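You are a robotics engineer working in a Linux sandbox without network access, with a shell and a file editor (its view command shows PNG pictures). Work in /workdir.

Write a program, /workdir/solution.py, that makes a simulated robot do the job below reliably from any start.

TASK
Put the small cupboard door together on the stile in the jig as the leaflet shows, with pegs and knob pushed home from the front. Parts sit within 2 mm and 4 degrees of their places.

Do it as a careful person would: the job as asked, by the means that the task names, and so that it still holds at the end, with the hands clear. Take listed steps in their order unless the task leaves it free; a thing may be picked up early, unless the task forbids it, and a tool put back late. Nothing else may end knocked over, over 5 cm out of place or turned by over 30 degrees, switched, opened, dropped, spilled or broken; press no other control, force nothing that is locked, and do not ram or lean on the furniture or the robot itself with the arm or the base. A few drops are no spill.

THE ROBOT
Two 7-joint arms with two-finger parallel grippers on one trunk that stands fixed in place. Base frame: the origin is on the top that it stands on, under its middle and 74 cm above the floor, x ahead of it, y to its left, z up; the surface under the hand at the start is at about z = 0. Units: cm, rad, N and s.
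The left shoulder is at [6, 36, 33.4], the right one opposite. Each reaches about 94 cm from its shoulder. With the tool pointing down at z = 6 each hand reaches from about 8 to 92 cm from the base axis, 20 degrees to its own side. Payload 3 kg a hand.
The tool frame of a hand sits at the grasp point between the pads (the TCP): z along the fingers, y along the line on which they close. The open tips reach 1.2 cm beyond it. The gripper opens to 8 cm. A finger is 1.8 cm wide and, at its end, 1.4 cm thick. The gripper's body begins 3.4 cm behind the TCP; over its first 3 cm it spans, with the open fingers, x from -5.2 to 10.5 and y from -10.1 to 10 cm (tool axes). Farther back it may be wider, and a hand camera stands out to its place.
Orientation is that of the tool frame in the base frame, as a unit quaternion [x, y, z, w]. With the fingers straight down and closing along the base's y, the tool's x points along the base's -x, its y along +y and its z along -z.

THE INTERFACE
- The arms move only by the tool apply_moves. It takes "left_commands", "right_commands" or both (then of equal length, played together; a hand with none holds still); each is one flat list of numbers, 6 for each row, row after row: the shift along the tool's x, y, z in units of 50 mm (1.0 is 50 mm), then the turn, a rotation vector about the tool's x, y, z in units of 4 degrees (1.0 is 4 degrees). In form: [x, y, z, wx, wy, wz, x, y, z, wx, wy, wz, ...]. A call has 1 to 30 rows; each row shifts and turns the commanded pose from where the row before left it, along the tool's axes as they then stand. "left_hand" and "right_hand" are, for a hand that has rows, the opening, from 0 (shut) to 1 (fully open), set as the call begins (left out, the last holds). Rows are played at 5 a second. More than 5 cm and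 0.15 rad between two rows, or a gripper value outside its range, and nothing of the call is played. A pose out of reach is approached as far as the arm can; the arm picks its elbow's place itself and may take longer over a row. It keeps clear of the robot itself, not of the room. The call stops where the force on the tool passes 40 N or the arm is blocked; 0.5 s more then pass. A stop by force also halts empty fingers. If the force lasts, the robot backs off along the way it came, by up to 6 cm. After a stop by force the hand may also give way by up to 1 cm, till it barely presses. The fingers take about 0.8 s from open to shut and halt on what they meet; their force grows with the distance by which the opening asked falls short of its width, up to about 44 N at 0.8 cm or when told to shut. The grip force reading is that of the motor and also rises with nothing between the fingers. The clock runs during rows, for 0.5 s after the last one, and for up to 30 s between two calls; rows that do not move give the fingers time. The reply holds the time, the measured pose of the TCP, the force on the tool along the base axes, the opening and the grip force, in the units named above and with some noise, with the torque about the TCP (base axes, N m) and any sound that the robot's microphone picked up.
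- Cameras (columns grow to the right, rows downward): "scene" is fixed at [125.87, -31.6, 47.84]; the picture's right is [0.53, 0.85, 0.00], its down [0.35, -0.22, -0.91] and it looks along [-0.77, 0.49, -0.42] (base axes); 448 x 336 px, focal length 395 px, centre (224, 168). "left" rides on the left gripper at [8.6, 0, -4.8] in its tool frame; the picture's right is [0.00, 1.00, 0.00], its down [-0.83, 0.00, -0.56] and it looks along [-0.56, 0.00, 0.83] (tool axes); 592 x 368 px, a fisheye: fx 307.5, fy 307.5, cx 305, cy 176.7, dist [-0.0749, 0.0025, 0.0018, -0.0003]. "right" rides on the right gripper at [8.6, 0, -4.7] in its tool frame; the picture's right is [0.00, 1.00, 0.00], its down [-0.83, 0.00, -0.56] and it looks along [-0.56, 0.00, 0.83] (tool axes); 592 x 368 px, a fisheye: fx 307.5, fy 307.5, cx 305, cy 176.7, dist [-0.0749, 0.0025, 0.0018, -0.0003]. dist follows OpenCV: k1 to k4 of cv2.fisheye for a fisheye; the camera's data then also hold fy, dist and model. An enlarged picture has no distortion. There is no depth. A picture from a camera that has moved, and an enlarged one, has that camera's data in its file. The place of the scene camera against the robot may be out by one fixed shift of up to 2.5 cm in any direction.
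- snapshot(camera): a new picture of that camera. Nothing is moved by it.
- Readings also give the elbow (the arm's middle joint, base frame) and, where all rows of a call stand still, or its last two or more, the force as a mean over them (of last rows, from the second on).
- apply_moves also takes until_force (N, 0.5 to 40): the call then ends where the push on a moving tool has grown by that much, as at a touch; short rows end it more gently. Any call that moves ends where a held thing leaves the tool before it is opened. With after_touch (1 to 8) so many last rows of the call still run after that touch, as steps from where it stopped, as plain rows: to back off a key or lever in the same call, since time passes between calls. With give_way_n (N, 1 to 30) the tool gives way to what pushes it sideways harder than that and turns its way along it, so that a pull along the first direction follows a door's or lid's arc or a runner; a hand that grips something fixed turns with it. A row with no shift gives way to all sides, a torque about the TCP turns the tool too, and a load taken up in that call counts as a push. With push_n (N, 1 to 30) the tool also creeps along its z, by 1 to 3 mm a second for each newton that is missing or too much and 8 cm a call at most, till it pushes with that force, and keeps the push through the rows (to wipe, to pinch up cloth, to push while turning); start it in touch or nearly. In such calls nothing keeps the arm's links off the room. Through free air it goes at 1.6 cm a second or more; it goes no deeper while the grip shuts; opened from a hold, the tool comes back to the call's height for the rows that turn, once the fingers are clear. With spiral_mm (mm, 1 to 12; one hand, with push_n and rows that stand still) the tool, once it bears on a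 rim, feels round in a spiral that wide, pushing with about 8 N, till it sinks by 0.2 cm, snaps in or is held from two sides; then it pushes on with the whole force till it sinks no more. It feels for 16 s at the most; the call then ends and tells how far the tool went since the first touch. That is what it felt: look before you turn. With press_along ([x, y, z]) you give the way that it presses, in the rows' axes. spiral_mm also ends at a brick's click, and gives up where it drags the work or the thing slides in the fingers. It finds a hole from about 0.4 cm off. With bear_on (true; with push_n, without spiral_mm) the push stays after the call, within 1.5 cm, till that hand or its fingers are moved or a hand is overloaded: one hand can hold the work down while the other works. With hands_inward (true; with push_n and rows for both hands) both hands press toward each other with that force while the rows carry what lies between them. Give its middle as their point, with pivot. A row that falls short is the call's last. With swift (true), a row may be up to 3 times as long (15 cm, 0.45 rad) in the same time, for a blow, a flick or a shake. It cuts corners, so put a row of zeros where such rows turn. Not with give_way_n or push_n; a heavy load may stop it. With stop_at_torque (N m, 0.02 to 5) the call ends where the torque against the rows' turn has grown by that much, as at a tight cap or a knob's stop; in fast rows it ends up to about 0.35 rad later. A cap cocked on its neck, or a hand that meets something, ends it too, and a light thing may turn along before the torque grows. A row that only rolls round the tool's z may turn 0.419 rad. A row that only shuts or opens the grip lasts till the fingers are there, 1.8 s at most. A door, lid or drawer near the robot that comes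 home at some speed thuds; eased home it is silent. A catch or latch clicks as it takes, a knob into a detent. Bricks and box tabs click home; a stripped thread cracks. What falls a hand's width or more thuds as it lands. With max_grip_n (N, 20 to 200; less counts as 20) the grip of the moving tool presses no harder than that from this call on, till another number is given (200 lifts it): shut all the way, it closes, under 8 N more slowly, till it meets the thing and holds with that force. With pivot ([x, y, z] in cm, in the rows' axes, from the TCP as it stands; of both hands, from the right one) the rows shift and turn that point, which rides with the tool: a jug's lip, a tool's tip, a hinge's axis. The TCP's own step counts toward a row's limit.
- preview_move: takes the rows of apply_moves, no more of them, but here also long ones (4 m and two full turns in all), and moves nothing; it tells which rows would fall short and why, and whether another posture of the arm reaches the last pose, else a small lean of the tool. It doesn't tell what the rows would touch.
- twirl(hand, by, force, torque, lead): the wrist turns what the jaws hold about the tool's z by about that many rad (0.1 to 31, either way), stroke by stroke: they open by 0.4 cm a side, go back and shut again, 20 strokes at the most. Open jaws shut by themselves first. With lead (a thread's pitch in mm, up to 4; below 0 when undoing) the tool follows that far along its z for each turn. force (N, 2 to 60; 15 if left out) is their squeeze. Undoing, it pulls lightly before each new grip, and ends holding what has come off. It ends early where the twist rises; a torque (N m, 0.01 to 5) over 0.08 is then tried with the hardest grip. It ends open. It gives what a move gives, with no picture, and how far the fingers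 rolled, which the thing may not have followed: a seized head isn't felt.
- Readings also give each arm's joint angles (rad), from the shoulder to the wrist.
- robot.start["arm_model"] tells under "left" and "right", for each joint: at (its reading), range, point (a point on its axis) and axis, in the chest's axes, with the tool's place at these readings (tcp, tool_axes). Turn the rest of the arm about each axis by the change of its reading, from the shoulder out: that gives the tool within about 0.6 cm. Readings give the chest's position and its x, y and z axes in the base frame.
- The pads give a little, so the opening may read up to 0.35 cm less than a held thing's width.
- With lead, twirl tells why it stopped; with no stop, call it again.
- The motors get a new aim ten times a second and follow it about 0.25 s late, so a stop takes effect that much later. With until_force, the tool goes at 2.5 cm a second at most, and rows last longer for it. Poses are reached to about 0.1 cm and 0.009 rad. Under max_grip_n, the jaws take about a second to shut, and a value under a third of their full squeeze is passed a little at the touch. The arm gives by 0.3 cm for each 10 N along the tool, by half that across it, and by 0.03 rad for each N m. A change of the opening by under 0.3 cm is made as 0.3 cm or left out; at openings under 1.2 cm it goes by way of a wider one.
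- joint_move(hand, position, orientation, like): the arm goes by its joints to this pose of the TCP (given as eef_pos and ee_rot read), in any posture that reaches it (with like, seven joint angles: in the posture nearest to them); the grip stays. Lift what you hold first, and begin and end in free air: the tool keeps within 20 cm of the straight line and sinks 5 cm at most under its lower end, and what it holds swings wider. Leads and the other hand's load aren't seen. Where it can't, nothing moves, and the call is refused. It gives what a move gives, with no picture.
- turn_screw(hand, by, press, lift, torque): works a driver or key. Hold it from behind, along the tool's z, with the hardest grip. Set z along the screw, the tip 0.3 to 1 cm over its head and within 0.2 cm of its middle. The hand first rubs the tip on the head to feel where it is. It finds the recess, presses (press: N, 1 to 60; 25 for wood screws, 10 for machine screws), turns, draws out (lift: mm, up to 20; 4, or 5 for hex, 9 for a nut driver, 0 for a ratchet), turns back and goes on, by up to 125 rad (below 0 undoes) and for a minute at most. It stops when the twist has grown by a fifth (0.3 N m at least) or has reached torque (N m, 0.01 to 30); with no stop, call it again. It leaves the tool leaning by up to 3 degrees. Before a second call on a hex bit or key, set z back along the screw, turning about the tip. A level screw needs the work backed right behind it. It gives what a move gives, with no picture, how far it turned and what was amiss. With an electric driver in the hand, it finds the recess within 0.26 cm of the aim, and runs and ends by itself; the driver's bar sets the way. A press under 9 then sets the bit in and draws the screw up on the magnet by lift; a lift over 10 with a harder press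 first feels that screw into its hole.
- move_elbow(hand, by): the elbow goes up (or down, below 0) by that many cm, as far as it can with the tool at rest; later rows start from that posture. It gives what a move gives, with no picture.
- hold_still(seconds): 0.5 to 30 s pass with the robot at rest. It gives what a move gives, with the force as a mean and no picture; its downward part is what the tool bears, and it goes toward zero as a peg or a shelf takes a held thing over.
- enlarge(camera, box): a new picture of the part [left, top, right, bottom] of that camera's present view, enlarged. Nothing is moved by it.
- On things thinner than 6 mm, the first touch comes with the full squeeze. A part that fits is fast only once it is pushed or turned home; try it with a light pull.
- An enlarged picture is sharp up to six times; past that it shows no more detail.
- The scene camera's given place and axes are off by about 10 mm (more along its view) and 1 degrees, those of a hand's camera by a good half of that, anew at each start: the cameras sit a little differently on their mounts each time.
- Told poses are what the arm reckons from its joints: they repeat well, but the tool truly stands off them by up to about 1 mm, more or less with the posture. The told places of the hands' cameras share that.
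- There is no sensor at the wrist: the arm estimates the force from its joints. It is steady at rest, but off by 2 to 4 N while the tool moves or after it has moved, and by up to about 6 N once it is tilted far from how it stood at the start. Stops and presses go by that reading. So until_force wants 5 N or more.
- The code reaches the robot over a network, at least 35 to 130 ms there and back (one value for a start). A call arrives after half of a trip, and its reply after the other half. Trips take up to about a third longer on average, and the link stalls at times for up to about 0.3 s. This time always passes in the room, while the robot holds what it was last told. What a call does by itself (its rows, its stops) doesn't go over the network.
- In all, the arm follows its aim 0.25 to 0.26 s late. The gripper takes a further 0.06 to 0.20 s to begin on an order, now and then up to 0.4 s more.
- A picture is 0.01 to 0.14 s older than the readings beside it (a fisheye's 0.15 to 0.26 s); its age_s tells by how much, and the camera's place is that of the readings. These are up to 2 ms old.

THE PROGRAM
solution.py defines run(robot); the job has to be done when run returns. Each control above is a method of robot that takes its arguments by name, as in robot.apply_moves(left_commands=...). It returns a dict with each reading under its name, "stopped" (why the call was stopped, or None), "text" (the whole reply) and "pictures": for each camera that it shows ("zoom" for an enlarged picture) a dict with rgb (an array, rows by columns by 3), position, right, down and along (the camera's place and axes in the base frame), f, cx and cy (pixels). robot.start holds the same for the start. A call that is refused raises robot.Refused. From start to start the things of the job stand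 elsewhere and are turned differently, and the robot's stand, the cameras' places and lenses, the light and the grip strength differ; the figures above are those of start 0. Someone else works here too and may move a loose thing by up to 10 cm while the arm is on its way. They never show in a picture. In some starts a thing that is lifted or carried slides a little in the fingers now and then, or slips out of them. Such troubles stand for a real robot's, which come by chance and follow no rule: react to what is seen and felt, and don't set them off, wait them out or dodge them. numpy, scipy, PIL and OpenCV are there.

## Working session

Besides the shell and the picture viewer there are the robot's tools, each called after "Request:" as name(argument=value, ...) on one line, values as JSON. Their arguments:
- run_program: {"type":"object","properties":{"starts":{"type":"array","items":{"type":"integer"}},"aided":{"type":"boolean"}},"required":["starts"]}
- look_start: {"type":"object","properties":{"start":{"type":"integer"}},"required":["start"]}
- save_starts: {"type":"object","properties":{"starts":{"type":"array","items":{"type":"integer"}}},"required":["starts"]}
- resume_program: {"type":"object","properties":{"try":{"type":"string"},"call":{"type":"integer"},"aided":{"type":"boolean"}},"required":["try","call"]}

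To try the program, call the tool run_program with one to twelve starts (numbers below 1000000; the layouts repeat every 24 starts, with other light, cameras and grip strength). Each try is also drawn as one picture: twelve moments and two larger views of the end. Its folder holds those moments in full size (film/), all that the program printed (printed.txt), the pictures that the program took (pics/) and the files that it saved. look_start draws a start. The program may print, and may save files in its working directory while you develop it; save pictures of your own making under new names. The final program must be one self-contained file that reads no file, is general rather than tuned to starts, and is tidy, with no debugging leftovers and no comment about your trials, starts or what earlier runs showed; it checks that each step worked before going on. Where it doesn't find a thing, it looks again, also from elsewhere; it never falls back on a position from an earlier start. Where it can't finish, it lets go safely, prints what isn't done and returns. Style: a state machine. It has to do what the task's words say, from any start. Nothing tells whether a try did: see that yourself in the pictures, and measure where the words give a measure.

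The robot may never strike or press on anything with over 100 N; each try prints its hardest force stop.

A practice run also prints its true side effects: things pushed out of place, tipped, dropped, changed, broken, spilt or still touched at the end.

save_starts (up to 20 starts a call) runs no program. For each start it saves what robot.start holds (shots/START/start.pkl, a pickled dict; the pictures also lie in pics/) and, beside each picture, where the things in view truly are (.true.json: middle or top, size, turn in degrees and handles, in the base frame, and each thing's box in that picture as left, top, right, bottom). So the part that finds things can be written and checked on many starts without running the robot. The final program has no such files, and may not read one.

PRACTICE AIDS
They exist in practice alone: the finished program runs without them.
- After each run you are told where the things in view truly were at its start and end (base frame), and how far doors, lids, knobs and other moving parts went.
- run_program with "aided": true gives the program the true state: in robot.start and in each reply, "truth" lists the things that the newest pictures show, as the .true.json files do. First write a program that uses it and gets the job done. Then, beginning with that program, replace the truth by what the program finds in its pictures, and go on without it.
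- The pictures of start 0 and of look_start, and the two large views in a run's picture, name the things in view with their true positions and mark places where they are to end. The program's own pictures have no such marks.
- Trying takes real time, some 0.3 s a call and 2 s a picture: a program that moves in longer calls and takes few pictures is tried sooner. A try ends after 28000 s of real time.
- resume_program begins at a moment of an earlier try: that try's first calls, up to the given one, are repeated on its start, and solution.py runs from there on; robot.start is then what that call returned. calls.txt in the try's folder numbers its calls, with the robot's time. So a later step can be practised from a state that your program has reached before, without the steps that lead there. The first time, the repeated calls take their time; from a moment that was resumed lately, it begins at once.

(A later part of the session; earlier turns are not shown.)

```bash
cd /workdir; cat src/f_find.py
```

```text
# ----------------------------------------------------------------------------
# Finding things
# ----------------------------------------------------------------------------
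def on_table(places):
    """Poses from rows of x, y and turn."""
    places = np.atleast_2d(places)
    m = np.tile(np.eye(4), (len(places), 1, 1))
    m[:, 0, 0] = m[:, 1, 1] = np.cos(places[:, 2])
    m[:, 1, 0], m[:, 0, 1] = np.sin(places[:, 2]), -np.sin(places[:, 2])
    m[:, :2, 3] = places[:, :2]
    return m


def likeness(views, images, poses, points, pattern):
    """How well the images, read at the points of each pose, follow the pattern (-1 to 1)."""
    score = np.zeros(len(poses))
    for first in range(0, len(poses), 2000):
        part = poses[first:first + 2000]
        world = points @ part[:, :3, :3].transpose(0, 2, 1) + part[:, None, :3, 3]
        total, weight = 0, 0.35 * len(points)
        for view, image in zip(views, images):
            pixels, seen = view.project(world)
            values = view.pick(image, pixels)
            count = np.maximum(seen.sum(axis=1), 1)
            a = (values - ((values * seen).sum(axis=1) / count)[:, None]) * seen
            b = (pattern - ((pattern * seen).sum(axis=1) / count)[:, None]) * seen
            total += count * (a * b).sum(axis=1) / np.sqrt(
                ((a * a).sum(axis=1) + 0.002 * count) * ((b * b).sum(axis=1) + 0.05 * count))
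            weight += count
        score[first:first + 2000] = total / weight
    return score


def climb(score, places, spread, rng, rounds=7, width=20):
    """The best place near the most promising ones, and its score."""
    values = score(places)
    for k in range(rounds):
        best = np.argsort(-values)[:max(3, width - 4 * k)]
        trials = np.repeat(places[best], 30, axis=0)
        trials += rng.normal(size=trials.shape) * spread * 0.7 ** k
        places, values = np.vstack([places[best], trials]), np.concatenate([values[best], score(trials)])
    return places[values.argmax()], values.max()


def edge_maps(view, reach):
    """For four directions, how near each pixel is to an edge across that direction (0 to 1)."""
    right, down = (cv2.Sobel(view.layers, cv2.CV_32F, k, 1 - k, scale=0.25) for k in (1, 0))
    maps = []
    for angle in np.arange(4) * math.pi / 4:
        across = norm(math.cos(angle) * right + math.sin(angle) * down, axis=2)
        aslant = norm(math.cos(angle) * down - math.sin(angle) * right, axis=2)
        edge = (across > FAINT + 0.015) & (across > 1.3 * aslant)
        maps.append(np.exp(-cv2.distanceTransform((~edge).astype(np.uint8), cv2.DIST_L2, 3) / reach))
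    return np.array(maps)


def seek(views, body, pivot, spread, slack, around, rng):
    """Search round the body's pose, so far in the pivot's frame, and fit it where its edges match best.

    Returns the share of its edge points that lie on an edge.
    """
    start, screens, probes = body.pose, boxes_of(set(around) | {body}), []
    for view in views:
        points, normals = view.outline(body, screens, 80)
        if len(points) > 10:
            directions = np.round(np.arctan2(normals[:, 1], normals[:, 0]) / (math.pi / 4)).astype(int) % 4
            probes.append((view, points, directions, edge_maps(view, 0.15 * view.f / norm(body.middle - view.eye))))

    def score(steps):
        poses, total = pivot @ twist(steps) @ inv(pivot) @ start, np.zeros(len(steps))
        for view, points, directions, maps in probes:
            pixels, seen = view.project(points @ poses[:, :3, :3].transpose(0, 2, 1) + poses[:, None, :3, 3])
            column, row = (np.where(seen[..., None], pixels, 0) + 0.5).astype(int).transpose(2, 0, 1)
            total += np.where(seen, maps[directions, row, column], 0.35).mean(axis=1)
        return total

    trials = []
    for wide in (0, 0.4, 1, 1):
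        step = np.zeros(6)
        if wide:
            step, _ = climb(score, wide * rng.uniform(-1, 1, (2500, 6)) * spread, 0.1 * np.array(spread), rng, 5)
        body.pose = pivot @ twist(step) @ inv(pivot) @ start
        share, count = fit(views, {body: (pivot, slack)}, around, reach=(0.3, 0.15, 0.08), count=150)[body]
        trials.append((share * min(1, count / 40), body.pose))
        if trials[-1][0] > 0.82:
            break
    share, body.pose = max(trials, key=lambda trial: trial[0])
    log("seek", body.kind, [round(t[0], 2) for t in trials], untwist(inv(pivot) @ body.pose @ inv(start) @ pivot))  # DBG
    return share


def find_board(views, rng, near=None):
    """The board's pose from its colours: blue within its rim, wood in the jig, cherry in the racks."""
    blue = np.vstack([grid(np.arange(-33, 34, 6), (-15, -5, 0, 10, 15), [DECK]),
                      grid((-33, 33), np.arange(-12, 13, 4), [DECK])])
    table = np.vstack([grid(np.arange(-33, 34, 4), (-19.5, 19.5), [DECK]),
                       grid((-37.5, 37.5), np.arange(-16, 17, 3), [DECK])])
    wood = np.vstack([grid(np.arange(-11, 12, 2), [5], [7.2]), grid(np.arange(-11, 12, 3), [-11], [3.4])])
    cherry = grid((23, 25, 27), (4, 11.5), (6, 9))
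    points = np.vstack([blue, table, wood, cherry])
    pattern = np.repeat([-1.0, 0.2, 1.0, 2.0], [len(blue), len(table), len(wood), len(cherry)])
    images = [cv2.GaussianBlur(np.clip(v.warmth, -0.45, 0.3), (0, 0), v.f / 200) for v in views]
    if near is None:
        places = grid(np.arange(20, 85, 3.5), np.arange(-45, 46, 3.5), np.arange(0, 360, 7.5) * DEG)
    else:
        places = grid(np.arange(-12, 13, 2), np.arange(-12, 13, 2), np.arange(-12, 13, 3) * DEG)
        places += near[0, 3], near[1, 3], math.atan2(near[1, 0], near[0, 0])
    place, score = climb(lambda p: likeness(views, images, on_table(p), points, pattern),
                         places, np.array([1.5, 1.5, 0.05]), rng)
    return on_table(place)[0], score


def find_leaflet(views, board, rng):
    """The leaflet behind the board: a white sheet against all that is round it."""
    rings = [np.vstack([grid(np.arange(-20, 21, 2), (-out, 29.7 + out), [0]),
                        grid((-21 - out, 21 + out), np.arange(1, 29, 2), [0])]) for out in (-1.2, -0.4, 0.4, 1.2)]
    points = carry(LEAFLET_SLOPE, np.vstack(rings))
    pattern = np.repeat([1.0, -1.0], len(points) // 2)
    images = [cv2.GaussianBlur(np.log(v.light + 12) + np.minimum(v.warmth, 0.08), (0, 0), v.f / 200) for v in views]
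    places = grid(np.arange(-24, 25, 2), np.arange(14, 42, 1.5), np.arange(-30, 31, 4) * DEG)
    place, score = climb(lambda p: likeness(views, images, board.pose @ on_table(p), points, pattern),
                         places, np.array([1.0, 1.0, 0.03]), rng)
    return board.pose @ on_table(place)[0], score


class Hull:
    """Where in space all pictures show wood that belongs to no known body.

    The floor is as warm as wood, so only wood seen against the board, the table round it or,
    for less, the leaflet counts as proof.
    """

    def __init__(self, views, board, known):
        self.views, self.board, self.maps = views, board, []
        self.solids = boxes_of(known) + Boxes.span(both(99), both(99), (-9, 0)).at(board.pose)
        raised = boxes_of([b for b in known if b.kind != "leaflet"])
        raised = raised.only(raised.halves[:, 0] < 30).grown(0.05)
        ground = Boxes.span((-56, 48), (-21, 36), (-0.1, 0)).at(board.pose)
        for view in views:
            shown = view.valid & ~view.covered(raised + view.robot_boxes)
            paper = view.covered(boxes_of([b for b in known if b.kind == "leaflet"]))
            pale = view.blue(board, known) + 0.26
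            if (paper & shown).sum() > 2000:
                pale = np.where(paper, np.clip(np.percentile(view.warmth[paper & shown], 35), pale, pale + 0.08), pale)
            wood = np.clip((view.warmth - pale) / 0.1, 0, 1)
            doubt = np.log(0.2 + 0.8 * cv2.dilate(wood, np.ones((2, 2))))
            proof = np.where(paper, 0.3, view.covered(ground))
            self.maps.append((np.dstack([doubt, proof, np.ones_like(proof)]) * shown[..., None]).astype(np.float32))

    def at(self, points, enough=2):
        """How sure the pictures are of wood at each point (0 to 1), if so many proofs are enough."""
        total = 0
        for view, image in zip(self.views, self.maps):
            pixels, seen = view.project(points)
            total = total + seen[..., None] * view.pick(image, pixels)
        return np.exp(total[..., 0]) * np.minimum(total[..., 1] / enough, 1) * np.clip((total[..., 2] - 1) / 2, 0, 1)

    def filling(self, poses, inner, outer=None):
        """How well a shape with these inner and outer points fills the hull at each pose."""
        spots = inner @ poses[:, :3, :3].transpose(0, 2, 1) + poses[:, None, :3, 3]
        if outer is None:
            return self.at(spots).mean(axis=1)
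        flat = spots.reshape(-1, 3)
        near = self.solids.only(self.solids.distances(flat[::97]).min(axis=1) < 2)
        free = (near.distances(flat).min(axis=0, initial=1) > -0.05).reshape(spots.shape[:2])
        return (self.at(spots) * free).mean(axis=1) - 0.6 * self.filling(poses, outer)

    def lumps(self, near, within, step):
        """The connected parts of the hull within so far from a point, as lists of points, the surest first."""
        middle = carry(inv(self.board.pose), near)
        cells = [np.arange(max(m - within, low), min(m + within, high), step)
                 for m, low, high in zip(middle, (-52, -22), (46, 36))]
        points = carry(self.board.pose, np.stack(np.meshgrid(*cells, np.arange(0.5, 16, step)), axis=-1))
        inside = self.at(points) > 0.4
        inside[inside] = self.solids.distances(points[inside]).min(axis=0) > 0.25
        labels, count = ndimage.label(inside, np.ones((3, 3, 3)))
        return sorted((points[labels == k + 1] for k in range(count)),
                      key=lambda lump: -np.sort(self.at(lump, len(self.views)))[-50:].sum())

    def guesses(self, shape, lump, rng):
        """The likeliest poses of the shape in a lump."""
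        inner, outer = shape.probes(0.2, 60), shape.probes(-0.6, 40)
        seeds = rng.permutation(lump)[:200]
        poses = np.tile(TURNS, (len(seeds), 1, 1))
        poses[:, :3, 3] = np.repeat(seeds, len(TURNS), axis=0)
        poses = poses[np.argsort(-self.filling(poses, 0.8 * inner[:3]))[:5000]]
        poses = poses[np.argsort(-self.filling(poses, inner[:20]))[:800]]
        scores, found = self.filling(poses, inner, outer), []
        for _ in range(4):
            start = poses[scores.argmax()]
            scores[(norm(poses[:, :3, 3] - start[:3, 3], axis=1) < 0.3 * norm(inner[0]))
                   & (np.abs(np.einsum("nab,ab->nb", poses[:, :3, :3], start[:3, :3])).min(axis=1) > 0.8)] = -1
            best, score = climb(lambda p: self.filling(start @ twist(p), inner, outer), np.zeros((1, 6)),
                                np.array([0.4, 0.4, 0.4, 0.1, 0.1, 0.1]), rng, 6, 4)
            if score > 0.35:
                found.append(start @ twist(best))
        return found


TURNS = np.array([turn(Z, a) @ m for a in np.arange(0, 360, 12) * DEG for m in (np.eye(4), turn(X, 90 * DEG), turn(Y, 90 * DEG))]
                 + [pose(m) for m in Rotation.random(200, 1).as_matrix()])


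def levelled(m):
    """The pose tipped so that its most upright axis is plumb."""
    axis = m[:3, np.abs(m[2, :3]).argmax()]
    tip = Rotation.align_vectors([np.sign(axis[2]) * Z], [axis])[0].as_matrix()
    return pose(tip @ m[:3, :3], m[:3, 3])


def find_part(kind, shape, views, board, known, rng, near, within):
    """The pose of a shape, lying anyhow so far from a point, that the known bodies do not account for; or None."""
    extent = np.ptp(shape.edges[:, 0], axis=0)
    step, hull = min(1.0, 0.2 * extent.max()), Hull(views, board, known)
    lumps = [lump for lump in hull.lumps(near, within, step) if len(lump) * step ** 3 > 0.12 * extent.prod()]
    best, found = 0.62, None
    for lump in lumps[:1] + lumps[:2] + lumps[:4] + lumps[:2]:
        for m in hull.guesses(shape, lump, rng):
            for start in (m, levelled(m), levelled(m) @ turn(np.eye(3)[extent.argmax()], 90 * DEG)):
                body = Body(kind, shape, start)
                share, count = fit(views, {body: [0.6, 0.6, 0.6, 0.15, 0.15, 0.15]}, known,
                                   reach=(0.7, 0.35, 0.15), count=60)[body]
                share *= min(1, count / 120)
                if share > best and shape.boxes.gaps(body.pose[None], hull.solids)[0] > -0.4:
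                    best, found = share, body.pose
            if best > 0.8:
                log("find", kind, round(best, 2))  # DBG
                return found
    log("find weak", kind, round(best, 2))  # DBG
    return found
```

```bash
cd /workdir; cat src/g_grips.py src/h_door.py
```

```text
# ----------------------------------------------------------------------------
# Ways to hold each kind of part, and the choice among them
# ----------------------------------------------------------------------------
TIP = 1.2      # how far the fingertips reach beyond the tool's origin


class Grips:
    """Tool poses in a part's frame that close on one width, each with a cost.

    Grips that are not sure, being shallow or skewed, only serve to lay a part down elsewhere.
    """

    def __init__(self, shape, width, rows, sure=True):
        held = np.array([row[0] @ flip for row in rows for flip in (np.eye(4), turn(Z, math.pi))])
        costs = np.repeat([row[1] for row in rows], 2)
        keep = HAND.gaps(held, shape.boxes) > 0.25
        self.width, self.sure, self.tools, self.costs = width, sure, held[keep], costs[keep]


def pinch(closing, angle, at):
    """The tool at a point, closing along one axis and turned about it from pointing down."""
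    return shift(*at) @ turn(closing, angle) @ frame(-Z, closing, (0, 0, 0))


def rail_grips():
    wide, flat, skewed, tenon = [], [], [], []
    for angle in np.arange(0, 360, 15) * DEG:
        side = np.sign(round(math.sin(angle), 3))
        for z, back in itertools.product((-3.8, -2, 0, 2, 3.8), (0, 0.45, 0.7) if side else (0,)):
            cost = 0.5 * back + 0.03 * z * z
            wide.append((pinch(X, angle, (0, -side * back, z)), cost))
            flat.append((pinch(Y, angle, (side * 1.4 * back, 0, z)), cost))
    for side, roll in itertools.product((-1, 1), np.array([-24, -16, -11, -6, 0, 6, 11, 16, 24]) * DEG):
        for rows, closing, up, top, half, spots, bites in (
                (skewed, X, Y, 1.0, 1.6, (-3.8, -2, 0, 2, 3.8), (0.5, 0.75, 1.1)),
                (skewed, Y, X, 1.6, 1.0, (-3.8, -2, 0, 2, 3.8), (0.6, 1.1)),
                (tenon, X, Y, 0.4, 1.0, (-6.0, 6.0), (0.5, 0.75))):
            for z, bite in itertools.product(spots, bites):
                height = top - bite + TIP * math.cos(roll) - half * math.sin(abs(roll))
                taken = turn(Z, roll) @ frame(-side * up, closing, (0, 0, 0))
                rows.append((moved(taken, side * height * up + z * Z), 0.03 * z * z + 4 * abs(roll) + 2 / bite, 2 * half))
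    return [Grips(RAIL, 3.2, wide), Grips(RAIL, 2.0, flat)] + [
        Grips(RAIL, width, [row[:2] for row in skewed + tenon if row[2] == width], sure=False) for width in (2.0, 3.2)]


def panel_grips():
    return [Grips(PANEL, 1.3, [(turn(Y, half) @ pinch(Y, angle, (x, 0, z)), abs(angle) + 0.4 * abs(x) + z - 3)
                               for half, x, z, angle in grid((0, math.pi), (-1, 0, 1), (3, 3.6), np.arange(-30, 31, 10) * DEG)])]


def stile_grips():
    def rows(spots, angles):
        return [(pinch(Y, math.pi + a * DEG, (x, 0, -0.4)), abs(a) * DEG + 0.2 * abs(x)) for x, a in grid(spots, angles)]

    return [Grips(KNOB_STILE, 2.0, rows((-3, 0, 3), range(-30, 31, 15))),
            Grips(KNOB_STILE, 2.0, rows((-12, -10, -8, -6, 6, 8, 10, 12), range(-75, 76, 15)), sure=False)]


def pin_grips(shape, width, middle):
    """The fingers' foremost corner stays just behind the shoulder, a little beyond the axis."""
    costed = []
    for roll, tilt in itertools.product(np.arange(0, 360, 15) * DEG, np.array([0, 10, 20, 30, 35, 40, 50, 60]) * DEG):
        ahead, under = 0.9 * math.cos(tilt) + 1.2 * math.sin(tilt), 1.2 * math.cos(tilt) - 0.9 * math.sin(tilt)
        costed.append((turn(Y, roll) @ pinch(X, tilt, (0, middle - ahead, under - max(0.15, 0.45 - 1.4 * tilt))), 0.0))
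    return [Grips(shape, width, costed)]


class Part(Body):
    """A loose part of the door."""

    KINDS = {"stile": (KNOB_STILE, stile_grips()), "panel": (PANEL, panel_grips()), "rail": (RAIL, rail_grips()),
             "knob": (KNOB, pin_grips(KNOB, 2.2, -0.5)), "peg": (PEG, pin_grips(PEG, 1.3, 0.0))}

    def __init__(self, kind, place, base=None):
        shape, self.grips = self.KINDS[kind]
        super().__init__(kind, shape, place, base)
        self.slot, self.rest = None, place     # its slot in the door, and where on the board it was last at rest
        self.grooves = np.zeros(2)            # evidence of a groove on a rail's -x and +x side
        self.moves = 0                        # how often it has been laid elsewhere
        self.failures = []                    # the arms and tool poses with which it could not be taken

    @property
    def bottom(self):
        """The height of its lowest corner."""
        boxes = self.boxes
        return (boxes.poses[:, 2, 3] - (np.abs(boxes.poses[:, 2, :3]) * boxes.halves).sum(axis=1)).min()

    def mistrust(self, arm, tools):
        """A cost for grips that are like those that failed."""
        return sum((used is arm) * (0.4 + 1.5 * (norm(tools[:, :3, :3] - tool[:3, :3], axis=(1, 2)) < 0.3))
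                   for used, tool in self.failures)


BACK = 7.0     # how far behind a grip the hand starts and ends
LIFT = 6.0     # how far a part is lifted
Hold = collections.namedtuple("Hold", "cost width gap tool sure")
Plan = collections.namedtuple("Plan", "cost arm hold target q_pick q_place")


def room_along(shell, tools, obstacles, *paths):
    """The least clearance of the shell at the poses and on straight paths from them."""
    room = shell.gaps(tools, obstacles)
    for path, share in itertools.product(paths, (0.2, 0.5, 1.0)):
        live = room > -0.4
        poses = tools[live].copy()
        poses[:, :3, 3] += share * np.broadcast_to(path, (len(tools), 3))[live]
        room[live] = np.minimum(room[live], shell.gaps(poses, obstacles))
    return room


def postures_along(rig, arm, tools, paths, obstacles):
    """For each tool pose, the posture at the end of its first path and how awkward it is (inf if out of reach)."""
    q, cost = rig.reachable(arm, tools, Boxes(), obstacles, 0.0, 6)
    cost += 0.05 * norm(q - arm.q, axis=1)
    for path in paths[::-1]:
        goals = tools.copy()
        goals[:, :3, 3] += path
        outer, ok = arm.chain.solve(goals, q, 12)
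        ok &= (arm.chain.room(outer) > 0.12) & (outer[:, 3] > 0.55)
        cost[~(ok & (rig.clearance(arm, outer, Boxes(), obstacles) > 0))] = np.inf
    return outer, cost


def holds_for(rig, part, sure):
    """The ways to take the part where it lies; none if another part lies on it."""
    holds, obstacles = [], rig.all_but(part)
    others = boxes_of([b for b in rig.bodies if isinstance(b, Part) and b is not part])
    if room_along(part.shape.boxes, moved(part.pose, 0.5 * Z)[None], others, LIFT * Z)[0] < -0.3:
        return holds
    for grips in part.grips:
        left = np.full(len(grips.costs), grips.sure or not sure)
        for spare, extra in ((2.2, 0), (1.4, 0.3), (0.8, 0.8)):
            gap = min(8.0, grips.width + spare)
            picks = part.pose @ grips.tools[left]
            room = room_along(HAND.grown(0.25) + fingers(gap), picks, obstacles, -BACK * picks[:, :3, 2], LIFT * Z)
            room[fingers(gap).gaps(grips.tools[left], part.shape.boxes) < 0.15] = 0
            for k, free in zip(np.nonzero(left)[0], room):
                if free > 0.12:
                    cost = grips.costs[k] + extra + 1.5 * max(0.4 - free, 0)
                    holds.append(Hold(cost, grips.width, gap, grips.tools[k], grips.sure))
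                    left[k] = False
    return holds


def choose(rig, part, targets, arrival, liking=None, sure=True):
    """The best plan that takes the part to one of the target poses, the last stretch being arrival; or None.

    liking gives a further cost from the tool poses and the targets.
    """
    obstacles, held = rig.all_but(part), part.base in rig.arms
    holds = [part.base.hold._replace(tool=inv(part.place))] if held else holds_for(rig, part, sure)
    if not holds or not len(targets):
        return None
    h, t = grid(range(len(holds)), range(len(targets))).astype(int).T
    targets = np.asarray(targets)
    picks = (part.pose @ np.array([hold.tool for hold in holds]))[h]
    places = targets[t] @ np.array([hold.tool for hold in holds])[h]
    widths, costs = np.array([(hold.width, hold.cost) for hold in holds])[h].T
    costs += liking(places, targets[t]) if liking else 0
    for width in set(widths):
        live = (widths == width) & (places[:, 2, 2] < 0.3) & np.isfinite(costs)
        room = room_along(HAND.grown(0.25) + fingers(width + 0.9), places[live], obstacles,
                          -BACK * places[live, :3, 2], -arrival)
        costs[live] += np.where(room > 0.05, 1.5 * np.maximum(0.4 - room, 0), np.inf)
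    order = [k for k in np.argsort(costs) if np.isfinite(costs[k]) and places[k, 2, 2] < 0.3]
    best = None
    for first in range(0, min(len(order), 600), 50):
        batch = order[first:first + 50]
        if best and costs[batch[0]] + 0.8 > best.cost:
            break
        for arm in [part.base] if held else rig.arms:
            q_pick, one = np.tile(arm.q, (len(batch), 1)), 0
            if not held:
                q_pick, one = postures_along(rig, arm, picks[batch], [-BACK * picks[batch, :3, 2], LIFT * Z], obstacles)
                one += part.mistrust(arm, inv(part.pose) @ picks[batch])
            q_place, two = postures_along(rig, arm, places[batch], [-arrival, -BACK * places[batch, :3, 2]], obstacles)
            total = costs[batch] + one + two + 0.1 * norm(q_pick - q_place, axis=1)
            k = total.argmin()
            if total[k] < (best.cost if best else np.inf):
                best = Plan(total[k], arm, holds[h[batch[k]]], targets[t[batch[k]]], q_pick[k], q_place[k])
    return best


def free_spots(rig, board, rail):
    """Poses of a rail lying flat on the board with room for a leaning hand, the roomiest and nearest first."""
    obstacles = rig.all_but(rail)
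    obstacles = obstacles.only(obstacles.poses[:, 2, 3] + obstacles.halves[:, 2] > DECK + 0.5)
    places = grid(np.arange(-33, 22, 1.5), np.arange(-14, 15, 2), np.arange(0, 180, 15) * DEG)
    spots = board.pose @ on_table(places) @ shift(z=DECK + 1) @ turn(X, 90 * DEG)
    spots = spots[(RAIL.boxes.gaps(spots, obstacles) > 1.2) & (norm(spots[:, :3, 3] - rail.middle, axis=1) > 3)]
    ends = np.stack([carry(inv(board.pose), (spots @ shift(z=z))[:, :3, 3]) for z in (-3, 3)])
    spots = spots[(np.abs(ends[..., :2]) < [34, 15.5]).all(axis=(0, 2))]
    room = np.zeros(len(spots))
    for grip in (pinch(X, -60 * DEG, (0, 0.7, 0)), pinch(X, -120 * DEG, (0, 0.7, 0)) @ turn(Z, math.pi)):
        room += np.clip((HAND + fingers(5.4)).gaps(spots @ grip, obstacles), -0.2, 1.0)
    order = np.argsort(0.02 * norm(spots[:, :3, 3] - rail.middle, axis=1) - room)
    chosen = []
    for spot in spots[order[room[order] > 0.3]]:
        if len(chosen) < 8 and all(norm(spot[:3, 3] - c[:3, 3]) > 5 or abs(spot[:3, 2] @ c[:3, 2]) < 0.8 for c in chosen):
            chosen.append(spot)
    return chosen


Slide = collections.namedtuple("Slide", "cost arm tool target q")
PRESS_GAP = 3.6


def choose_slide(rig, board, rail):
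    """A plan to press on a lying rail with both fingertips and slide it to where it can be taken; or None."""
    obstacles, start, level = rig.all_but(rail), rail.pose, np.abs(rail.pose[2, :2]).argmax()
    if abs(start[2, level]) < 0.98 or rail.bottom > DECK + 0.6:
        return None
    half, up = (1.6, 1.0)[level], np.sign(start[2, level]) * np.eye(3)[level]
    walls = obstacles.only(obstacles.poses[:, 2, 3] + obstacles.halves[:, 2] > start[2, 3] - half + 0.5)
    moves = grid(np.arange(-30, 31, 2), np.arange(-8, 9), np.arange(-60, 61, 15) * DEG)
    moves = moves[norm(moves * [1, 1, 5], axis=1) > 1.9]
    moves[:, :2] = moves[:, :2] @ board.pose[:2, :2].T

    def along(moves, share):
        return shift(*rail.middle) @ on_table(share * moves) @ shift(*-rail.middle) @ start

    def borne(poses):
        spots = np.abs(carry(inv(board.pose), [(poses @ shift(z=z))[:, :3, 3] for z in (-2.5, 2.5)])[..., :2])
        return (np.minimum([35, 17] - spots, 1.5).min(axis=(0, 2)) if start[2, 3] - half > DECK / 2
                else np.minimum([50, 34] - spots, 1.5).min(axis=(0, 2)))

    shares = np.linspace(1, 0.1, 10)
    free, firm = RAIL.boxes.gaps(start[None], walls)[0], borne(start[None])[0]
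    for share in shares:
        poses = along(moves, share)
        moves = moves[(RAIL.boxes.gaps(poses, walls) > min(0.6, free - 0.1 + 0.7 * share))
                      & (borne(poses) > min(1.0, firm - 0.1))]
    grips = [frame(-up, side * np.eye(3)[1 - level], 0.45 * up + z * Z) for side in (-1, 1) for z in (-3.5, 0, 3.5)]
    room = np.sum([np.clip((HAND + fingers(5.4)).gaps(along(moves, 1) @ g, obstacles), 0, 0.6) for g in grips], axis=0)
    costs = 0.1 * norm(moves[:, :2], axis=1) + 2 * np.abs(moves[:, 2]) - room
    order = [k for k in np.argsort(costs) if room[k] > 0.9][:80]
    moves, costs, plans = moves[order], costs[order], []
    for side, lean, arm in itertools.product((-1, 1), (0, -0.25, 0.25, -0.5, 0.5), rig.arms):
        tool = frame(-up, side * Z, half * up) @ turn(Y, lean) @ shift(-0.9 * np.sign(lean), 0, -TIP)
        shell = HAND + fingers(PRESS_GAP)
        if not len(moves) or room_along(shell, (start @ tool)[None], obstacles, -BACK * (start @ tool)[:3, 2])[0] < 0.5:
            continue
        q, cost = postures_along(rig, arm, (start @ tool)[None], [-BACK * (start @ tool)[:3, 2]], obstacles)
        total, now = costs + cost[0] + 2 * abs(lean), np.repeat(q, len(moves), axis=0)
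        for share in shares[::-1]:
            live = np.isfinite(total)
            if live.any():
                now[live], ok = arm.chain.solve(along(moves[live], share) @ tool, now[live], 10)
                ok &= (arm.chain.room(now[live]) > 0.12) & (rig.clearance(arm, now[live], shell, obstacles) > 0.5)
                total[live] += np.where(ok, 0, np.inf)
        k = total.argmin()
        if np.isfinite(total[k]):
            plans.append(Slide(total[k], arm, tool, along(moves[k:k + 1], 1)[0], q[0]))
    return min(plans, key=lambda plan: plan.cost, default=None)


# ----------------------------------------------------------------------------
# The door: its places in the leaflet's order, and the sorting of the rails
# ----------------------------------------------------------------------------
HALF_TURNS = [np.eye(4)] + [turn(axis, math.pi) for axis in (X, Y, Z)]
ROLLS = [turn(Y, a * DEG) for a in range(-90, 91, 15)]


# For each kind of part: its way in, how far it goes in, how far its leading end is ahead of its origin,
# the half size of a picture of that end, and a step aside from which its own hand's camera sees its place.
Fitting = collections.namedtuple("Fitting", "inward depth lead window aside")
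FITTINGS = {"rail": Fitting(-Z, 2.4, 6.9, (4.5, 2, 3.5), (0, 0, 1)),
            "panel": Fitting(-Z, 11.95, 5.05, (6.5, 2, 4), (0, -2, 0)),
            "stile": Fitting(-Z, 2.4, 1.6, (13, 2, 4), (0, -5, 0)),
            "peg": Fitting(Y, SHANK, SHANK, (2.5, 3, 2.5), (0, -1, 2.5)),
            "knob": Fitting(Y, SHANK, SHANK, (2.5, 3.5, 2.5), (0, -1, 3))}


class Slot:
    """The place of one part in the hinge stile's frame.

    The part may sit there in any of the turns, and goes into the parts in the host slots.
    """

    def __init__(self, name, kind, hinge, place, turns, hosts=()):
        self.name, self.kind, self.hinge, self.place, self.turns, self.hosts = name, kind, hinge, place, turns, hosts
        self.inward, self.depth, self.lead, self.window, self.aside = FITTINGS[kind]
        self.is_pin = turns is ROLLS
        self.corners = np.outer({"stile": JOINTS[::2], "panel": both(3.5)}.get(kind, [0]), X)
        self.viewing = 26 if kind == "stile" else 13 if self.is_pin else 18
        self.pinched = self.is_pin and bool(hosts)     # nothing backs the door up there
        self.part, self.plan, self.done, self.presses = None, None, False, 0

    @property
    def way(self):
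        return self.hinge.pose[:3, :3] @ self.inward

    @property
    def mouth(self):
        """Where the part's leading end begins to go in."""
        return self.pose[:3, 3] + (self.lead - self.depth) * self.way

    @property
    def pose(self):
        """The place, shifted and swung to suit the hosts as they now stand at its mouth."""
        hosts, mouth = [h for h in self.hosts if h.part], self.place[:3, 3] + (self.lead - self.depth) * self.inward
        if not hosts:
            return self.hinge.pose @ self.place
        spots = [mouth if self.is_pin else np.append(h.place[0, 3], mouth[1:]) for h in hosts]
        offs = np.array([carry(h.part.place @ inv(h.nearest(h.part.place)), s) - s for h, s in zip(hosts, spots)])
        along = np.array(spots)[:, 0] - mouth[0]
        swing = along @ offs[:, 1] / (along @ along + 10)
        offs[:, 1] -= swing * along
        middle = (offs.min(axis=0) + offs.max(axis=0)) / 2
        return self.hinge.pose @ shift(*mouth + middle) @ turn(Z, swing) @ shift(*-mouth) @ self.place

    def nearest(self, m, place=None):
        """The place in the one of its turns that is nearest to m."""
        place = self.place if place is None else place
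        if self.is_pin:
            return frame(place[:3, 1], m[:3, 2], place[:3, 3]) @ frame(Y, Z, (0, 0, 0))
        return min((place @ t for t in self.turns), key=lambda p: apart(p, m)[1])


def door_steps(hinge):
    middle = Slot("middle rail", "rail", hinge, shift(0, 0, 6.1), HALF_TURNS)
    ends = [Slot("end rail", "rail", hinge, shift(x, 0, 6.1) @ turn(Z, math.pi * (x > 0)), HALF_TURNS[:2])
            for x in JOINTS[::2]]
    panels = [Slot("panel", "panel", hinge, shift(x / 2, 0, 6.1), HALF_TURNS, (middle, end))
              for x, end in zip(JOINTS[::2], ends)]
    stile = Slot("knob stile", "stile", hinge, shift(0, 0, 12.2) @ turn(X, math.pi), HALF_TURNS[:1], [middle] + ends)
    pegs = [Slot("peg", "peg", hinge, shift(x, -1, z), ROLLS, hosts)
            for z, hosts in ((HOLE, ()), (12.2 - HOLE, (stile,))) for x in JOINTS[::2]]
    knob = Slot("knob", "knob", hinge, shift(0, -1, 12.2 - HOLE), ROLLS, (stile,))
    return [[middle], ends, panels, [stile], pegs, [knob]]


GROOVE_SPOTS = grid(np.linspace(-0.85, 0.85, 18), np.linspace(-3.8, 3.8, 20))


def side_points(rail, side):
    """Points across and along one of the rail's narrow sides: (across, along, 3)."""
    return carry(rail.pose, np.insert(GROOVE_SPOTS, 0, 1.65 * side, axis=1)).reshape(18, 20, 3)


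def side_in_sight(rail, side, eye, screens):
    """Along the side, where the eye sees the whole of its breadth, and how squarely."""
    points = side_points(rail, side)
    seen = ~screens.hide(eye, points.reshape(-1, 3)).reshape(18, 20).any(axis=0)
    sight = inv(rail.pose)[:3, :3] @ unit(eye - points.mean(axis=(0, 1)))
    return seen, side * sight[0]


def groove_evidence(view, rail, side, screens):
    """How much the view speaks for (up to 1) or against (down to -1) a groove: sharp steps across the side."""
    seen, square = side_in_sight(rail, side, view.eye, screens + view.robot_boxes)
    pixels, inside = view.project(side_points(rail, side))
    seen &= inside.all(axis=0)
    if seen.sum() < 6 or square < 0.35 or norm(pixels[0, 10] - pixels[-1, 10]) < 22:
        return 0.0
    profile = np.median(np.log(view.pick(view.light, pixels[:, seen]) + 8), axis=1)
    step = np.abs(profile[5:-3] - profile[3:-5]).max()
    log("groove", side, round(float(step), 2), round(square, 2), seen.sum())  # DBG
    return float(np.clip(math.log((step + 1e-3) / 0.19) / 0.6, -1, 1))


def sort_rails(rails):
    """The likeliest middle rail with the grooved side of each of the others, and the lead of that reading."""
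    readings = []
    for middle in rails:
        ends = [r for r in rails if r is not middle]
        for sides in itertools.product((0, 1), repeat=len(ends)):
            readings.append((middle.grooves.sum() + sum(r.grooves[s] for r, s in zip(ends, sides)),
                             middle, dict(zip(ends, sides))))
    readings.sort(key=lambda reading: -reading[0])
    return readings[0][1], readings[0][2], readings[0][0] - readings[1][0]
```

```bash
cd /workdir; cat src/i_bench.py
```

```text
# ----------------------------------------------------------------------------
# The bench: what the pictures have shown of the things on the table
# ----------------------------------------------------------------------------
# Pairs of an eye and what it looks at, in the board frame.
SURVEY = {"right": [((-25, 2, 42), (-22, 2, 2)), ((-44, 8, 33), (-22, -2, 2)), ((-16, 26, 44), (-14, 8, 2)),
                    ((-8, 8, 44), (-2, 28, 12))],
          "left": [((2, -6, 42), (-12, 0, 2)), ((-22, -32, 30), (-22, -8, 3)), ((-2, 14, 40), (-14, 8, 2)),
                   ((16, -28, 32), (12, -4, 3))]}

# How far a fit may move each kind of thing: three shifts and three turns.
HAND_MOUNT = [0.6, 0.6, 1.0, 0.012, 0.012, 0.012]
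SCENE_MOUNT = [1.5, 1.5, 2.5, 0.02, 0.02, 0.02]
FREE = [1, 1, 1, 0.03, 0.03, 0.03]
STEADY = [0.04, 0.04, 0.04, 0.001, 0.001, 0.001]
SWAY = [0.05, 0.05, 0.05, 0.001, 0.001, 0.001]
NEARBY = [0.15, 0.15, 0.15, 0.004, 0.004, 0.004]
ON_BOARD = [0.05, 0.05, 0.02, 0.003, 0.003, 0.003]
IN_JOINT = [0.03, 0.03, 0.02, 0.012, 0.012, 0.012]
LOOSE = [0.3, 0.3, 0.2, 0.04, 0.04, 0.06]
IN_HAND = [0.3, 0.05, 0.3, 0.01, 0.06, 0.01]
ASKEW = [0.3, 0.3, 0.3, 0.1, 0.1, 0.1]


class Lost:
    """A part that has to be looked for, near a point or anywhere."""

    def __init__(self, kind, near):
        self.kind, self.near = kind, near


def directions(headings, heights):
    return np.array([[math.cos(a) * math.cos(e), math.sin(a) * math.cos(e), math.sin(e)]
                     for a, e in grid(headings, heights) * DEG])


def around(body, margin=1.0):
    """The corners of a box round the body."""
    ends = body.shape.edges[:, :2].reshape(-1, 3)
    return carry(body.pose, grid(*np.transpose([ends.min(axis=0) - margin, ends.max(axis=0) + margin])))


class Bench:
    """The board, the door and the loose parts, and the ways to look at them.

    The board is fitted anew wherever a hand works, which takes up that arm's own error there;
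    home is its pose from the survey, kept up with the scene camera.
    """

    def __init__(self, rig):
        self.rig, self.rng = rig, rig.rng
        self.board, self.home = Body("board", BOARD, np.eye(4)), None
        self.hinge, self.hinge_home = Body("hinge stile", HINGE_STILE, HINGE_AT, self.board), HINGE_AT
        self.leaflet = Body("leaflet", LEAFLET, np.eye(4))
        self.steps = door_steps(self.hinge)
        self.slots = [slot for step in self.steps for slot in step]
        self.bodies = rig.bodies = [self.board, self.hinge]
        self.bodies += [Part(kind, place, self.board) for kind, places in RACKS.items() for place in places]
        self.lost = [Lost("rail", None) for _ in JOINTS]
        self.views, self.found = [], False
        self.watched, self.clearness = None, 0     # the scene camera's own error, and how well it shows the board

    def loose(self, *kinds):
        return [b for b in self.bodies if isinstance(b, Part) and b.base is self.board and b.kind in (kinds or Part.KINDS)]

    def others(self, body):
        return boxes_of([b for b in self.bodies if b is not body])

    def reset(self):
        """Put board and door back at home."""
        self.board.pose, self.hinge.place = self.home, self.hinge_home
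        for slot in self.slots:
            if slot.done:
                slot.part.place = slot.nearest(slot.part.place)

    def track(self):
        """Follow the board, which may creep on the table, with the scene camera. Tells whether it is still found."""
        self.reset()
        view = self.rig.picture(None, carry(self.home, grid((-36, 30), (-18, 18), (0, 8))))
        slack = {self.board: [0.5, 0.5, 0.001, 0.0001, 0.0001, 0.02], self.hinge: None}
        share, _ = fit([view], slack, self.bodies, reach=(0.8, 0.4, 0.2, 0.1))[self.board]
        if self.watched is None:
            self.watched, self.clearness = inv(self.home) @ self.board.pose, share
        now = self.board.pose @ inv(self.watched)
        log("track", round(share, 2), round(self.clearness, 2), untwist(inv(self.home) @ now)[[0, 1, 5]])  # DBG
        if share < self.clearness - 0.18:
            self.found = False
        elif share > 0.55 and np.dot(apart(self.home, now), (1, 20)) > 0.1:
            self.home = now
        self.reset()
        return self.found

    def lose(self, part, near):
        if part.slot:
            part.slot.part, part.slot.done = None, False
        self.bodies.remove(part)
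        self.lost.append(Lost(part.kind, near))

    # -- the whole table -----------------------------------------------------
    def tour(self, stations, span):
        """Pictures from the stations, taken from above all that may stand on the table, and of the span."""
        rig, views = self.rig, []
        rig.unseen = Boxes.span((-45, 38), both(24), (0, 16)).at(self.board.pose)
        if self.leaflet not in self.bodies:
            rig.unseen += Boxes.span(both(35), (17, 55), (0, 27)).at(self.board.pose)
        for arm in rig.arms:
            if arm.middle[2] < 30:
                rig.park(arm)
        for arm in rig.arms[::-1]:
            own = []
            for eye, target in stations[arm.name]:
                offsets = np.vstack([np.zeros(3), 6 * np.eye(3), -6 * np.eye(3)[:2], 8 * self.rng.normal(size=(3, 3))])
                q, cost = rig.viewpoint(arm, carry(self.board.pose, target), carry(self.board.pose, eye + offsets),
                                        0.15 * norm(offsets, axis=1), own)
                if np.isfinite(cost):
                    rig.travel(arm, q)
                    own.append(rig.picture(arm, carry(arm.pose @ CAMERA_MOUNT, grid((-7.2, 7.2), (-7.8, 5.5), [10]))))
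            rig.park(arm)
            views += own
        rig.unseen = Boxes()
        return views + [rig.picture(None, carry(self.board.pose, points)) for points in span]

    def mounts(self, views, sway):
        rig = self.rig
        return {rig.left.lens: HAND_MOUNT, rig.right.lens: HAND_MOUNT, rig.scene_lens: SCENE_MOUNT,
                **dict.fromkeys(views, sway)}

    def survey(self):
        """Find the board, how the cameras sit, the leaflet and the lost parts. Tells whether the board was found."""
        rig = self.rig
        if self.home is None:
            cameras = {"left": rig.left, "right": rig.right, "scene": None}
            self.board.pose, _ = find_board([rig.view_of(p, cameras[name]) for name, p in rig.cameras.items()], self.rng)
        views = self.views = self.tour(SURVEY, [grid((-42, end), (-22, 24), (0, 10)) for end in (36, 2)])
        self.board.pose, _ = find_board(views, self.rng, self.board.pose)
        marks = [self.hinge] + self.loose("stile", "panel") + [s.part for s in self.slots if s.part and not s.is_pin]
        slack = {self.board: [3, 3, 0.05, 0.001, 0.001, 0.1], **dict.fromkeys(marks)}
        fit(views, {**slack, **self.mounts([], None)}, rough=(3, 2, 1.2), reach=(), count=200)
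        fit(views, {**slack, **self.mounts(views, FREE)}, rough=(1.5, 1, 0.6), reach=(0.8, 0.5, 0.3, 0.2), count=200)
        slack.update(dict.fromkeys(marks, ON_BOARD))
        shares = fit(views, {**slack, **self.mounts(views, STEADY)}, reach=(0.15, 0.1), count=200)
        log([untwist(l.fix) for l in self.mounts([], None)], [round(norm(v.sway[:3, 3]), 2) for v in views])  # DBG
        log("board", shares)  # DBG
        self.home, self.hinge_home, self.watched = self.board.pose, self.hinge.place, None
        self.leaflet.pose, _ = find_leaflet(views, self.board, self.rng)
        if self.leaflet not in self.bodies:
            self.bodies.append(self.leaflet)
        fit(views, {self.leaflet: [1, 1, 0.01, 0.001, 0.001, 0.05]}, self.bodies, reach=(0.8, 0.4, 0.2))
        self.found = min(shares[self.board][0], shares[self.hinge][0]) > 0.65
        if self.found:
            for slot in self.slots:
                slot.done = slot.done and (slot.is_pin or shares[slot.part][0] > 0.55)
            self.identify(views)
        return self.found

    def calibrate(self):
        """Refine the cameras' mounts, the board and the parts with all pictures since the survey."""
        slack = {self.board: [0.3, 0.3, 0.05, 0.001, 0.001, 0.01], self.hinge: ON_BOARD}
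        slack.update(dict.fromkeys(self.loose("rail", "stile", "panel"), [0.2, 0.2, 0.2, 0.03, 0.03, 0.03]))
        fit(self.views, {**slack, **self.mounts(self.views, STEADY)}, self.bodies, reach=(0.4, 0.2, 0.1, 0.06), count=150)
        self.home, self.hinge_home, self.views, self.watched = self.board.pose, self.hinge.place, [], None

    def identify(self, views):
        """Give up the loose parts that the views don't show in their places, and find the lost ones."""
        for part in self.loose():
            before = part.place
            share, count = fit(views, {part: LOOSE}, self.bodies, reach=(0.5, 0.25, 0.12), count=100)[part]
            if count > 30 and share < 0.5:
                log("missing", part.kind, round(share, 2), count)  # DBG
                self.lose(part, carry(self.board.pose, before[:3, 3]))
            elif count < 100 or part.kind != "rail":
                part.place = before
        for lost in sorted(self.lost, key=lambda lost: list(Part.KINDS).index(lost.kind)):
            region = (self.board.middle, 60) if lost.near is None else (lost.near, 20)
            found = find_part(lost.kind, Part.KINDS[lost.kind][0], views, self.board, self.bodies, self.rng, *region)
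            if found is not None:
                self.bodies.append(Part(lost.kind, inv(self.board.pose) @ found, self.board))
                self.lost.remove(lost)
                log("found", lost.kind, untwist(self.bodies[-1].place))  # DBG

    def search(self, near):
        """Look for the lost parts from all round a point."""
        spot = np.append(carry(inv(self.board.pose), near)[:2], 2.0)
        turned = self.rng.uniform(0, 60)
        ring = [spot + 32 * way for way in directions(turned + np.arange(0, 360, 72), [58])] + [spot + 32 * Z]
        ring.sort(key=lambda eye: carry(self.board.pose, eye)[1])
        stations = {"right": [(eye, spot) for eye in ring[:3]], "left": [(eye, spot) for eye in ring[3:]]}
        views = self.tour(stations, [spot + CORNERS * [16, 16, 6]])
        fit(views, {self.board: None, self.hinge: None, **dict.fromkeys(views, NEARBY)}, self.bodies, reach=(0.3, 0.15))
        keep(views[:3], self.bodies, "search")  # DBG
        self.identify(views)

    # -- one thing from near by ----------------------------------------------
    def look_at(self, target, eyes, penalties=None):
        """Bring the camera that does it most easily to one of the eyes; the arm, or None."""
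        rig = self.rig
        choices = [(*rig.viewpoint(arm, target, eyes, penalties), arm) for arm in rig.arms if len(eyes)]
        q, cost, arm = min(choices, key=lambda choice: choice[1], default=(None, np.inf, None))
        if not np.isfinite(cost):
            return None
        rig.bring(arm, q)
        return arm

    def look(self, arm, points, helper=None):
        """Enlarged pictures of the points by the arm's camera, the scene camera and the helper's camera."""
        others = [None, helper] if helper else [None]
        return [self.rig.picture(arm, points)] + [self.rig.picture(a, points).ride(self.board, self.home) for a in others]

    def post_helper(self, arm, slot, tools):
        """Bring the other hand's camera to see the slot from another side, clear of the arm at these poses.

        Gives that hand, or None.
        """
        rig, helper, target = self.rig, self.rig.other(arm), slot.mouth - 0.8 * slot.way
        postures, _ = arm.chain.solve(np.array(tools), [arm.q] * len(tools), 12)
        swept = [(HAND + fingers(arm.gap + 0.9)).at(tool) + arm.limbs(q) for tool, q in zip(tools, postures)]
        screens = self.others(arm.load) + swept[0]
        marks = np.vstack([slot.mouth + slot.corners @ self.hinge.pose[:3, :3].T - back * slot.way for back in (0.3, 0.9, 1.6)])
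        sights = unit(target - np.array([(tools[0] @ CAMERA_MOUNT)[:3, 3], rig.cameras["scene"]["position"]]))
        ways = directions(range(0, 360, 15), (5, 20, 35, 50))
        eyes = np.vstack([target + far * slot.viewing * ways for far in (1.1, 1.5, 1.9)])
        ways = unit(eyes - target)
        hidden = np.array([screens.hide(eye, marks).mean() for eye in eyes])
        costs = (3 * (ways @ slot.way) ** 2 + (ways @ sights.T) ** 2 @ [2, 1] + 4 * hidden
                 + 0.06 * norm(eyes - target, axis=1) + self.rng.uniform(0, 0.4, len(eyes)))
        order = [k for k in np.argsort(costs) if hidden[k] < 0.4 and screens.distances(eyes[k:k + 1]).min() > 5]
        order = order[:10] + order[10:100:3]
        rig.unseen = sum(swept, Boxes()).grown(1.0)
        try:
            q, cost = rig.viewpoint(helper, target, eyes[order], costs[order]) if order else (None, np.inf)
            if np.isfinite(cost):
                rig.travel(helper, q)
                log("helper", round(cost, 1), carry(inv(self.hinge.pose), (helper.pose @ CAMERA_MOUNT)[:3, 3]) - carry(inv(self.hinge.pose), target))  # DBG
                return helper
        except NoWay:
            log("no way for the helper")  # DBG
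            return None
        finally:
            rig.unseen = Boxes()
        log("no helper", len(order))  # DBG
        return None

    def read_side(self, rail, side):
        """Look for a groove in one of a rail's narrow sides. Tells whether the rail is still there."""
        screens, scored = self.others(rail), []
        for eye in np.vstack([rail.middle + far * directions(range(0, 360, 20), (22, 33, 44, 55, 75)) for far in (22, 34)]):
            if side * (eye - rail.middle) @ rail.pose[:3, 0] > 0.4 * norm(eye - rail.middle):
                seen, square = side_in_sight(rail, side, eye, screens)
                if seen.sum() >= 8:
                    scored.append((3 * (1 - square) + 1.5 * (1 - seen.mean()) + 0.02 * norm(eye - rail.middle), eye))
        scored.sort(key=lambda s: s[0])
        scored = scored[:6] + scored[6:42:3]
        arm = self.look_at(rail.middle, np.array([s[1] for s in scored]), np.array([s[0] for s in scored]))
        if arm is None:
            return True
        view = self.rig.picture(arm, around(rail))
        there = seek([view], rail, shift(*rail.middle), [1.2, 1.2, 0.2, 0.03, 0.03, 0.15], LOOSE, self.bodies, self.rng) > 0.6
        keep([view], self.bodies, "side")  # DBG
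        if there:
            rail.grooves[int(side > 0)] += groove_evidence(view, rail, side, screens)
            self.views += [view] if self.views else []
        return there

    def fit_door(self, views, focus, reach, extra=None):
        """Fit board and door, and the extra bodies with their slack, as they stand round the focus."""
        slack = {self.board: (focus, NEARBY), self.hinge: ON_BOARD, **{view: SWAY for view in views if view.base}}
        for slot in self.slots:
            if slot.done and not slot.is_pin:
                slot.part.place = slot.nearest(slot.part.place)
                slack[slot.part] = (self.hinge.pose @ shift(slot.place[0, 3]), IN_JOINT)
        return fit(views, {**slack, **(extra or {})}, self.bodies, reach=reach)

    def locate(self, view, focus, door):
        """Fit the board to one hand camera's view, from several starts across it."""
        trials = []
        for step in sorted(0.22 * grid((0, -1, 1), (0, -1, 1)), key=norm):
            self.board.pose = moved(self.home, view.pose[:3, :2] @ step)
            shares = fit([view], {self.board: (focus, NEARBY), **dict.fromkeys(door)}, self.bodies,
                         reach=(0.2, 0.1, 0.06), count=120)
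            drift = norm(carry(self.board.pose @ inv(self.home), focus[:3, 3]) - focus[:3, 3])
            trials.append((overall(shares.values()) - 0.2 * drift, self.board.pose))
            if trials[-1][0] > 0.85:
                break
        self.board.pose = max(trials, key=lambda trial: trial[0])[1]
        self.note = f"{trials[0][0]:.2f}>{max(t[0] for t in trials):.2f} {carry(inv(self.home) @ self.board.pose @ inv(self.home), focus[:3, 3]) - carry(inv(self.home), focus[:3, 3])}"  # DBG

    def align(self, views, focus):
        """Fit board and door afresh, and tie the other cameras' views to them. Gives the share that matches."""
        self.reset()
        door = [self.hinge] + [slot.part for slot in self.slots if slot.done and not slot.is_pin]
        fit(views[1:2], {self.board: None, **dict.fromkeys(door), views[1]: NEARBY}, self.bodies,
            reach=(0.3, 0.15, 0.1), count=150)
        note = ""  # DBG
        for view in views[2:]:
            self.locate(view.ride(None, None), focus, door)
            view.ride(self.board, self.board.pose)
            note = "helper " + self.note  # DBG
        self.locate(views[0], focus, door)
        share = overall(self.fit_door(views, focus, (0.16, 0.08)).values())
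        log("  align", round(share, 2), self.note, note)  # DBG
        return share

    def refit(self, part, arm, far=1.2, angle=0.15):
        """Look at a loose part and fit it anew, so far from where it was. Tells whether it is there."""
        views, before = self.look(arm, around(part, far + 1)), part.place
        self.align(views, shift(*part.middle))
        share = seek(views, part, shift(*part.middle), [far, far, 0.2, 0.03, 0.03, angle], LOOSE, self.bodies, self.rng)
        if share > 0.5:
            share = self.fit_door(views, shift(*part.middle), (0.15, 0.1, 0.06), {part: LOOSE})[part][0]
        keep(views, self.bodies, "refit")  # DBG
        if share < 0.6:
            part.place = before
        return share >= 0.6

    def measure(self, arm, views, focus, earlier=()):
        """Fit the held part and the door together, to the earlier views too unless the part has slid since.

        Gives the shares of the part's and the door's edges that match.
        """
        part, slack = arm.load, IN_HAND if arm.hold.sure else ASKEW
        for view, before in zip(views[1:], earlier[1:]):
            view.home, view.sway = before.home, before.sway
        if not earlier or fit(views, {part: None}, self.bodies, reach=(0.1,))[part][0] < 0.65:
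            earlier = []
            self.align(views, focus)
            seek(views, part, arm.pose, np.array(slack) * [4, 2, 4, 4, 6, 1], slack, self.bodies, self.rng)
        shares = self.fit_door(views + earlier, focus, (0.16, 0.08, 0.05), {part: (arm.pose, slack)})
        held, _ = shares.pop(part)
        log("measure", part.kind, round(held, 2), "door", round(overall(shares.values()), 2), "hand", untwist(part.place @ arm.hold.tool), len(earlier))  # DBG
        keep(views, self.bodies, "measure")  # DBG
        return held, overall(shares.values())

    def standing_out(self, slot, views):
        """How far the slot's part stands out of its place; None where the views don't show it there."""
        part, done, trials = slot.part, slot.done, []
        slot.done = False
        if self.align(views, slot.pose) < 0.45:
            raise Trouble("the door does not show clearly")
        place, way = slot.nearest(part.pose, slot.pose), slot.way
        for out in (0, 0.25, 0.5, 0.8, 1.1, 1.5, 1.9, 2.3):
            part.pose, droop = moved(place, -out * way), slot.is_pin * min(out, 1.0)
            slack = (frame(way, X + Y + Z, slot.mouth), [0.03, 0.03, 0.2, 0.01 + 0.06 * droop, 0.01 + 0.06 * droop, 0.01])
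            share, count = fit(views, {part: slack}, self.bodies, reach=(0.2 + 0.2 * droop, 0.12, 0.06), count=200)[part]
            trials.append((share * min(1, count / 30), part.place))
        share, part.place = max(trials, key=lambda trial: trial[0])
        slot.done = done
        out = max((place[:3, 3] - carry(part.pose, p) + place[:3, :3] @ p) @ way for p in slot.corners)
        log("out", slot.name, round(out, 3), [round(t[0], 2) for t in trials])  # DBG
        keep(views, self.bodies, "verify")  # DBG
        return out if share > 0.5 else None

    def inspect(self, slot):
        """How far the slot's part stands out, seen from near by across its way in."""
        part, place = slot.part, slot.pose
        target = place[:3, 3] - (0.6 if slot.is_pin else 0) * slot.way
        ways = directions(range(180, 361, 15), (5, 20, 35, 50, 65, 80)) @ self.hinge.pose[:3, :3].T
        slant = np.abs(ways @ slot.way) if slot.is_pin else 1 - ways @ -self.hinge.pose[:3, 1]
        good = (slant > 0.15) & (slant < 0.6) if slot.is_pin else slant < 0.3
        eyes = np.vstack([target + far * slot.viewing * ways[good] for far in (1, 1.4)])
        costs = np.tile(3 * slant[good], 2) + 0.04 * norm(eyes - target, axis=1)
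        free = [not self.others(part).grown(-0.1).hide(eye, target[None] - 0.7 * self.hinge.pose[:3, 1])[0] for eye in eyes]
        order = [k for k in np.argsort(costs) if free[k]]
        order = order[:6] + order[6:48:3]
        arm = self.look_at(target, eyes[order], costs[order])
        if arm is None:
            raise Trouble(f"no camera gets a view of the {slot.name}")
        return self.standing_out(slot, self.look(arm, around(part, 2.0)))

    def review(self):
        """The slots whose parts do not show in their places in a picture of the whole door."""
        middle = self.hinge.pose @ shift(z=6.1)
        ways = directions(range(240, 301, 15), (35, 45, 55)) @ self.hinge.pose[:3, :3].T
        arm = self.look_at(middle[:3, 3], middle[:3, 3] + 28 * ways, 2 * np.abs(ways @ middle[:3, 0]))
        if arm is None:
            raise Trouble("no camera gets a view of the door")
        views = self.look(arm, carry(middle, CORNERS * [14, 4, 9]))
        self.align(views, middle)
        shares = fit(views[:1], {slot.part: IN_JOINT for slot in self.slots}, self.bodies, reach=(0.12, 0.08))
        log("review", shares)  # DBG
        keep(views, self.bodies, "review")  # DBG
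        return [slot for slot in self.slots if shares[slot.part][0] < 0.5 and shares[slot.part][1] > 20]
```

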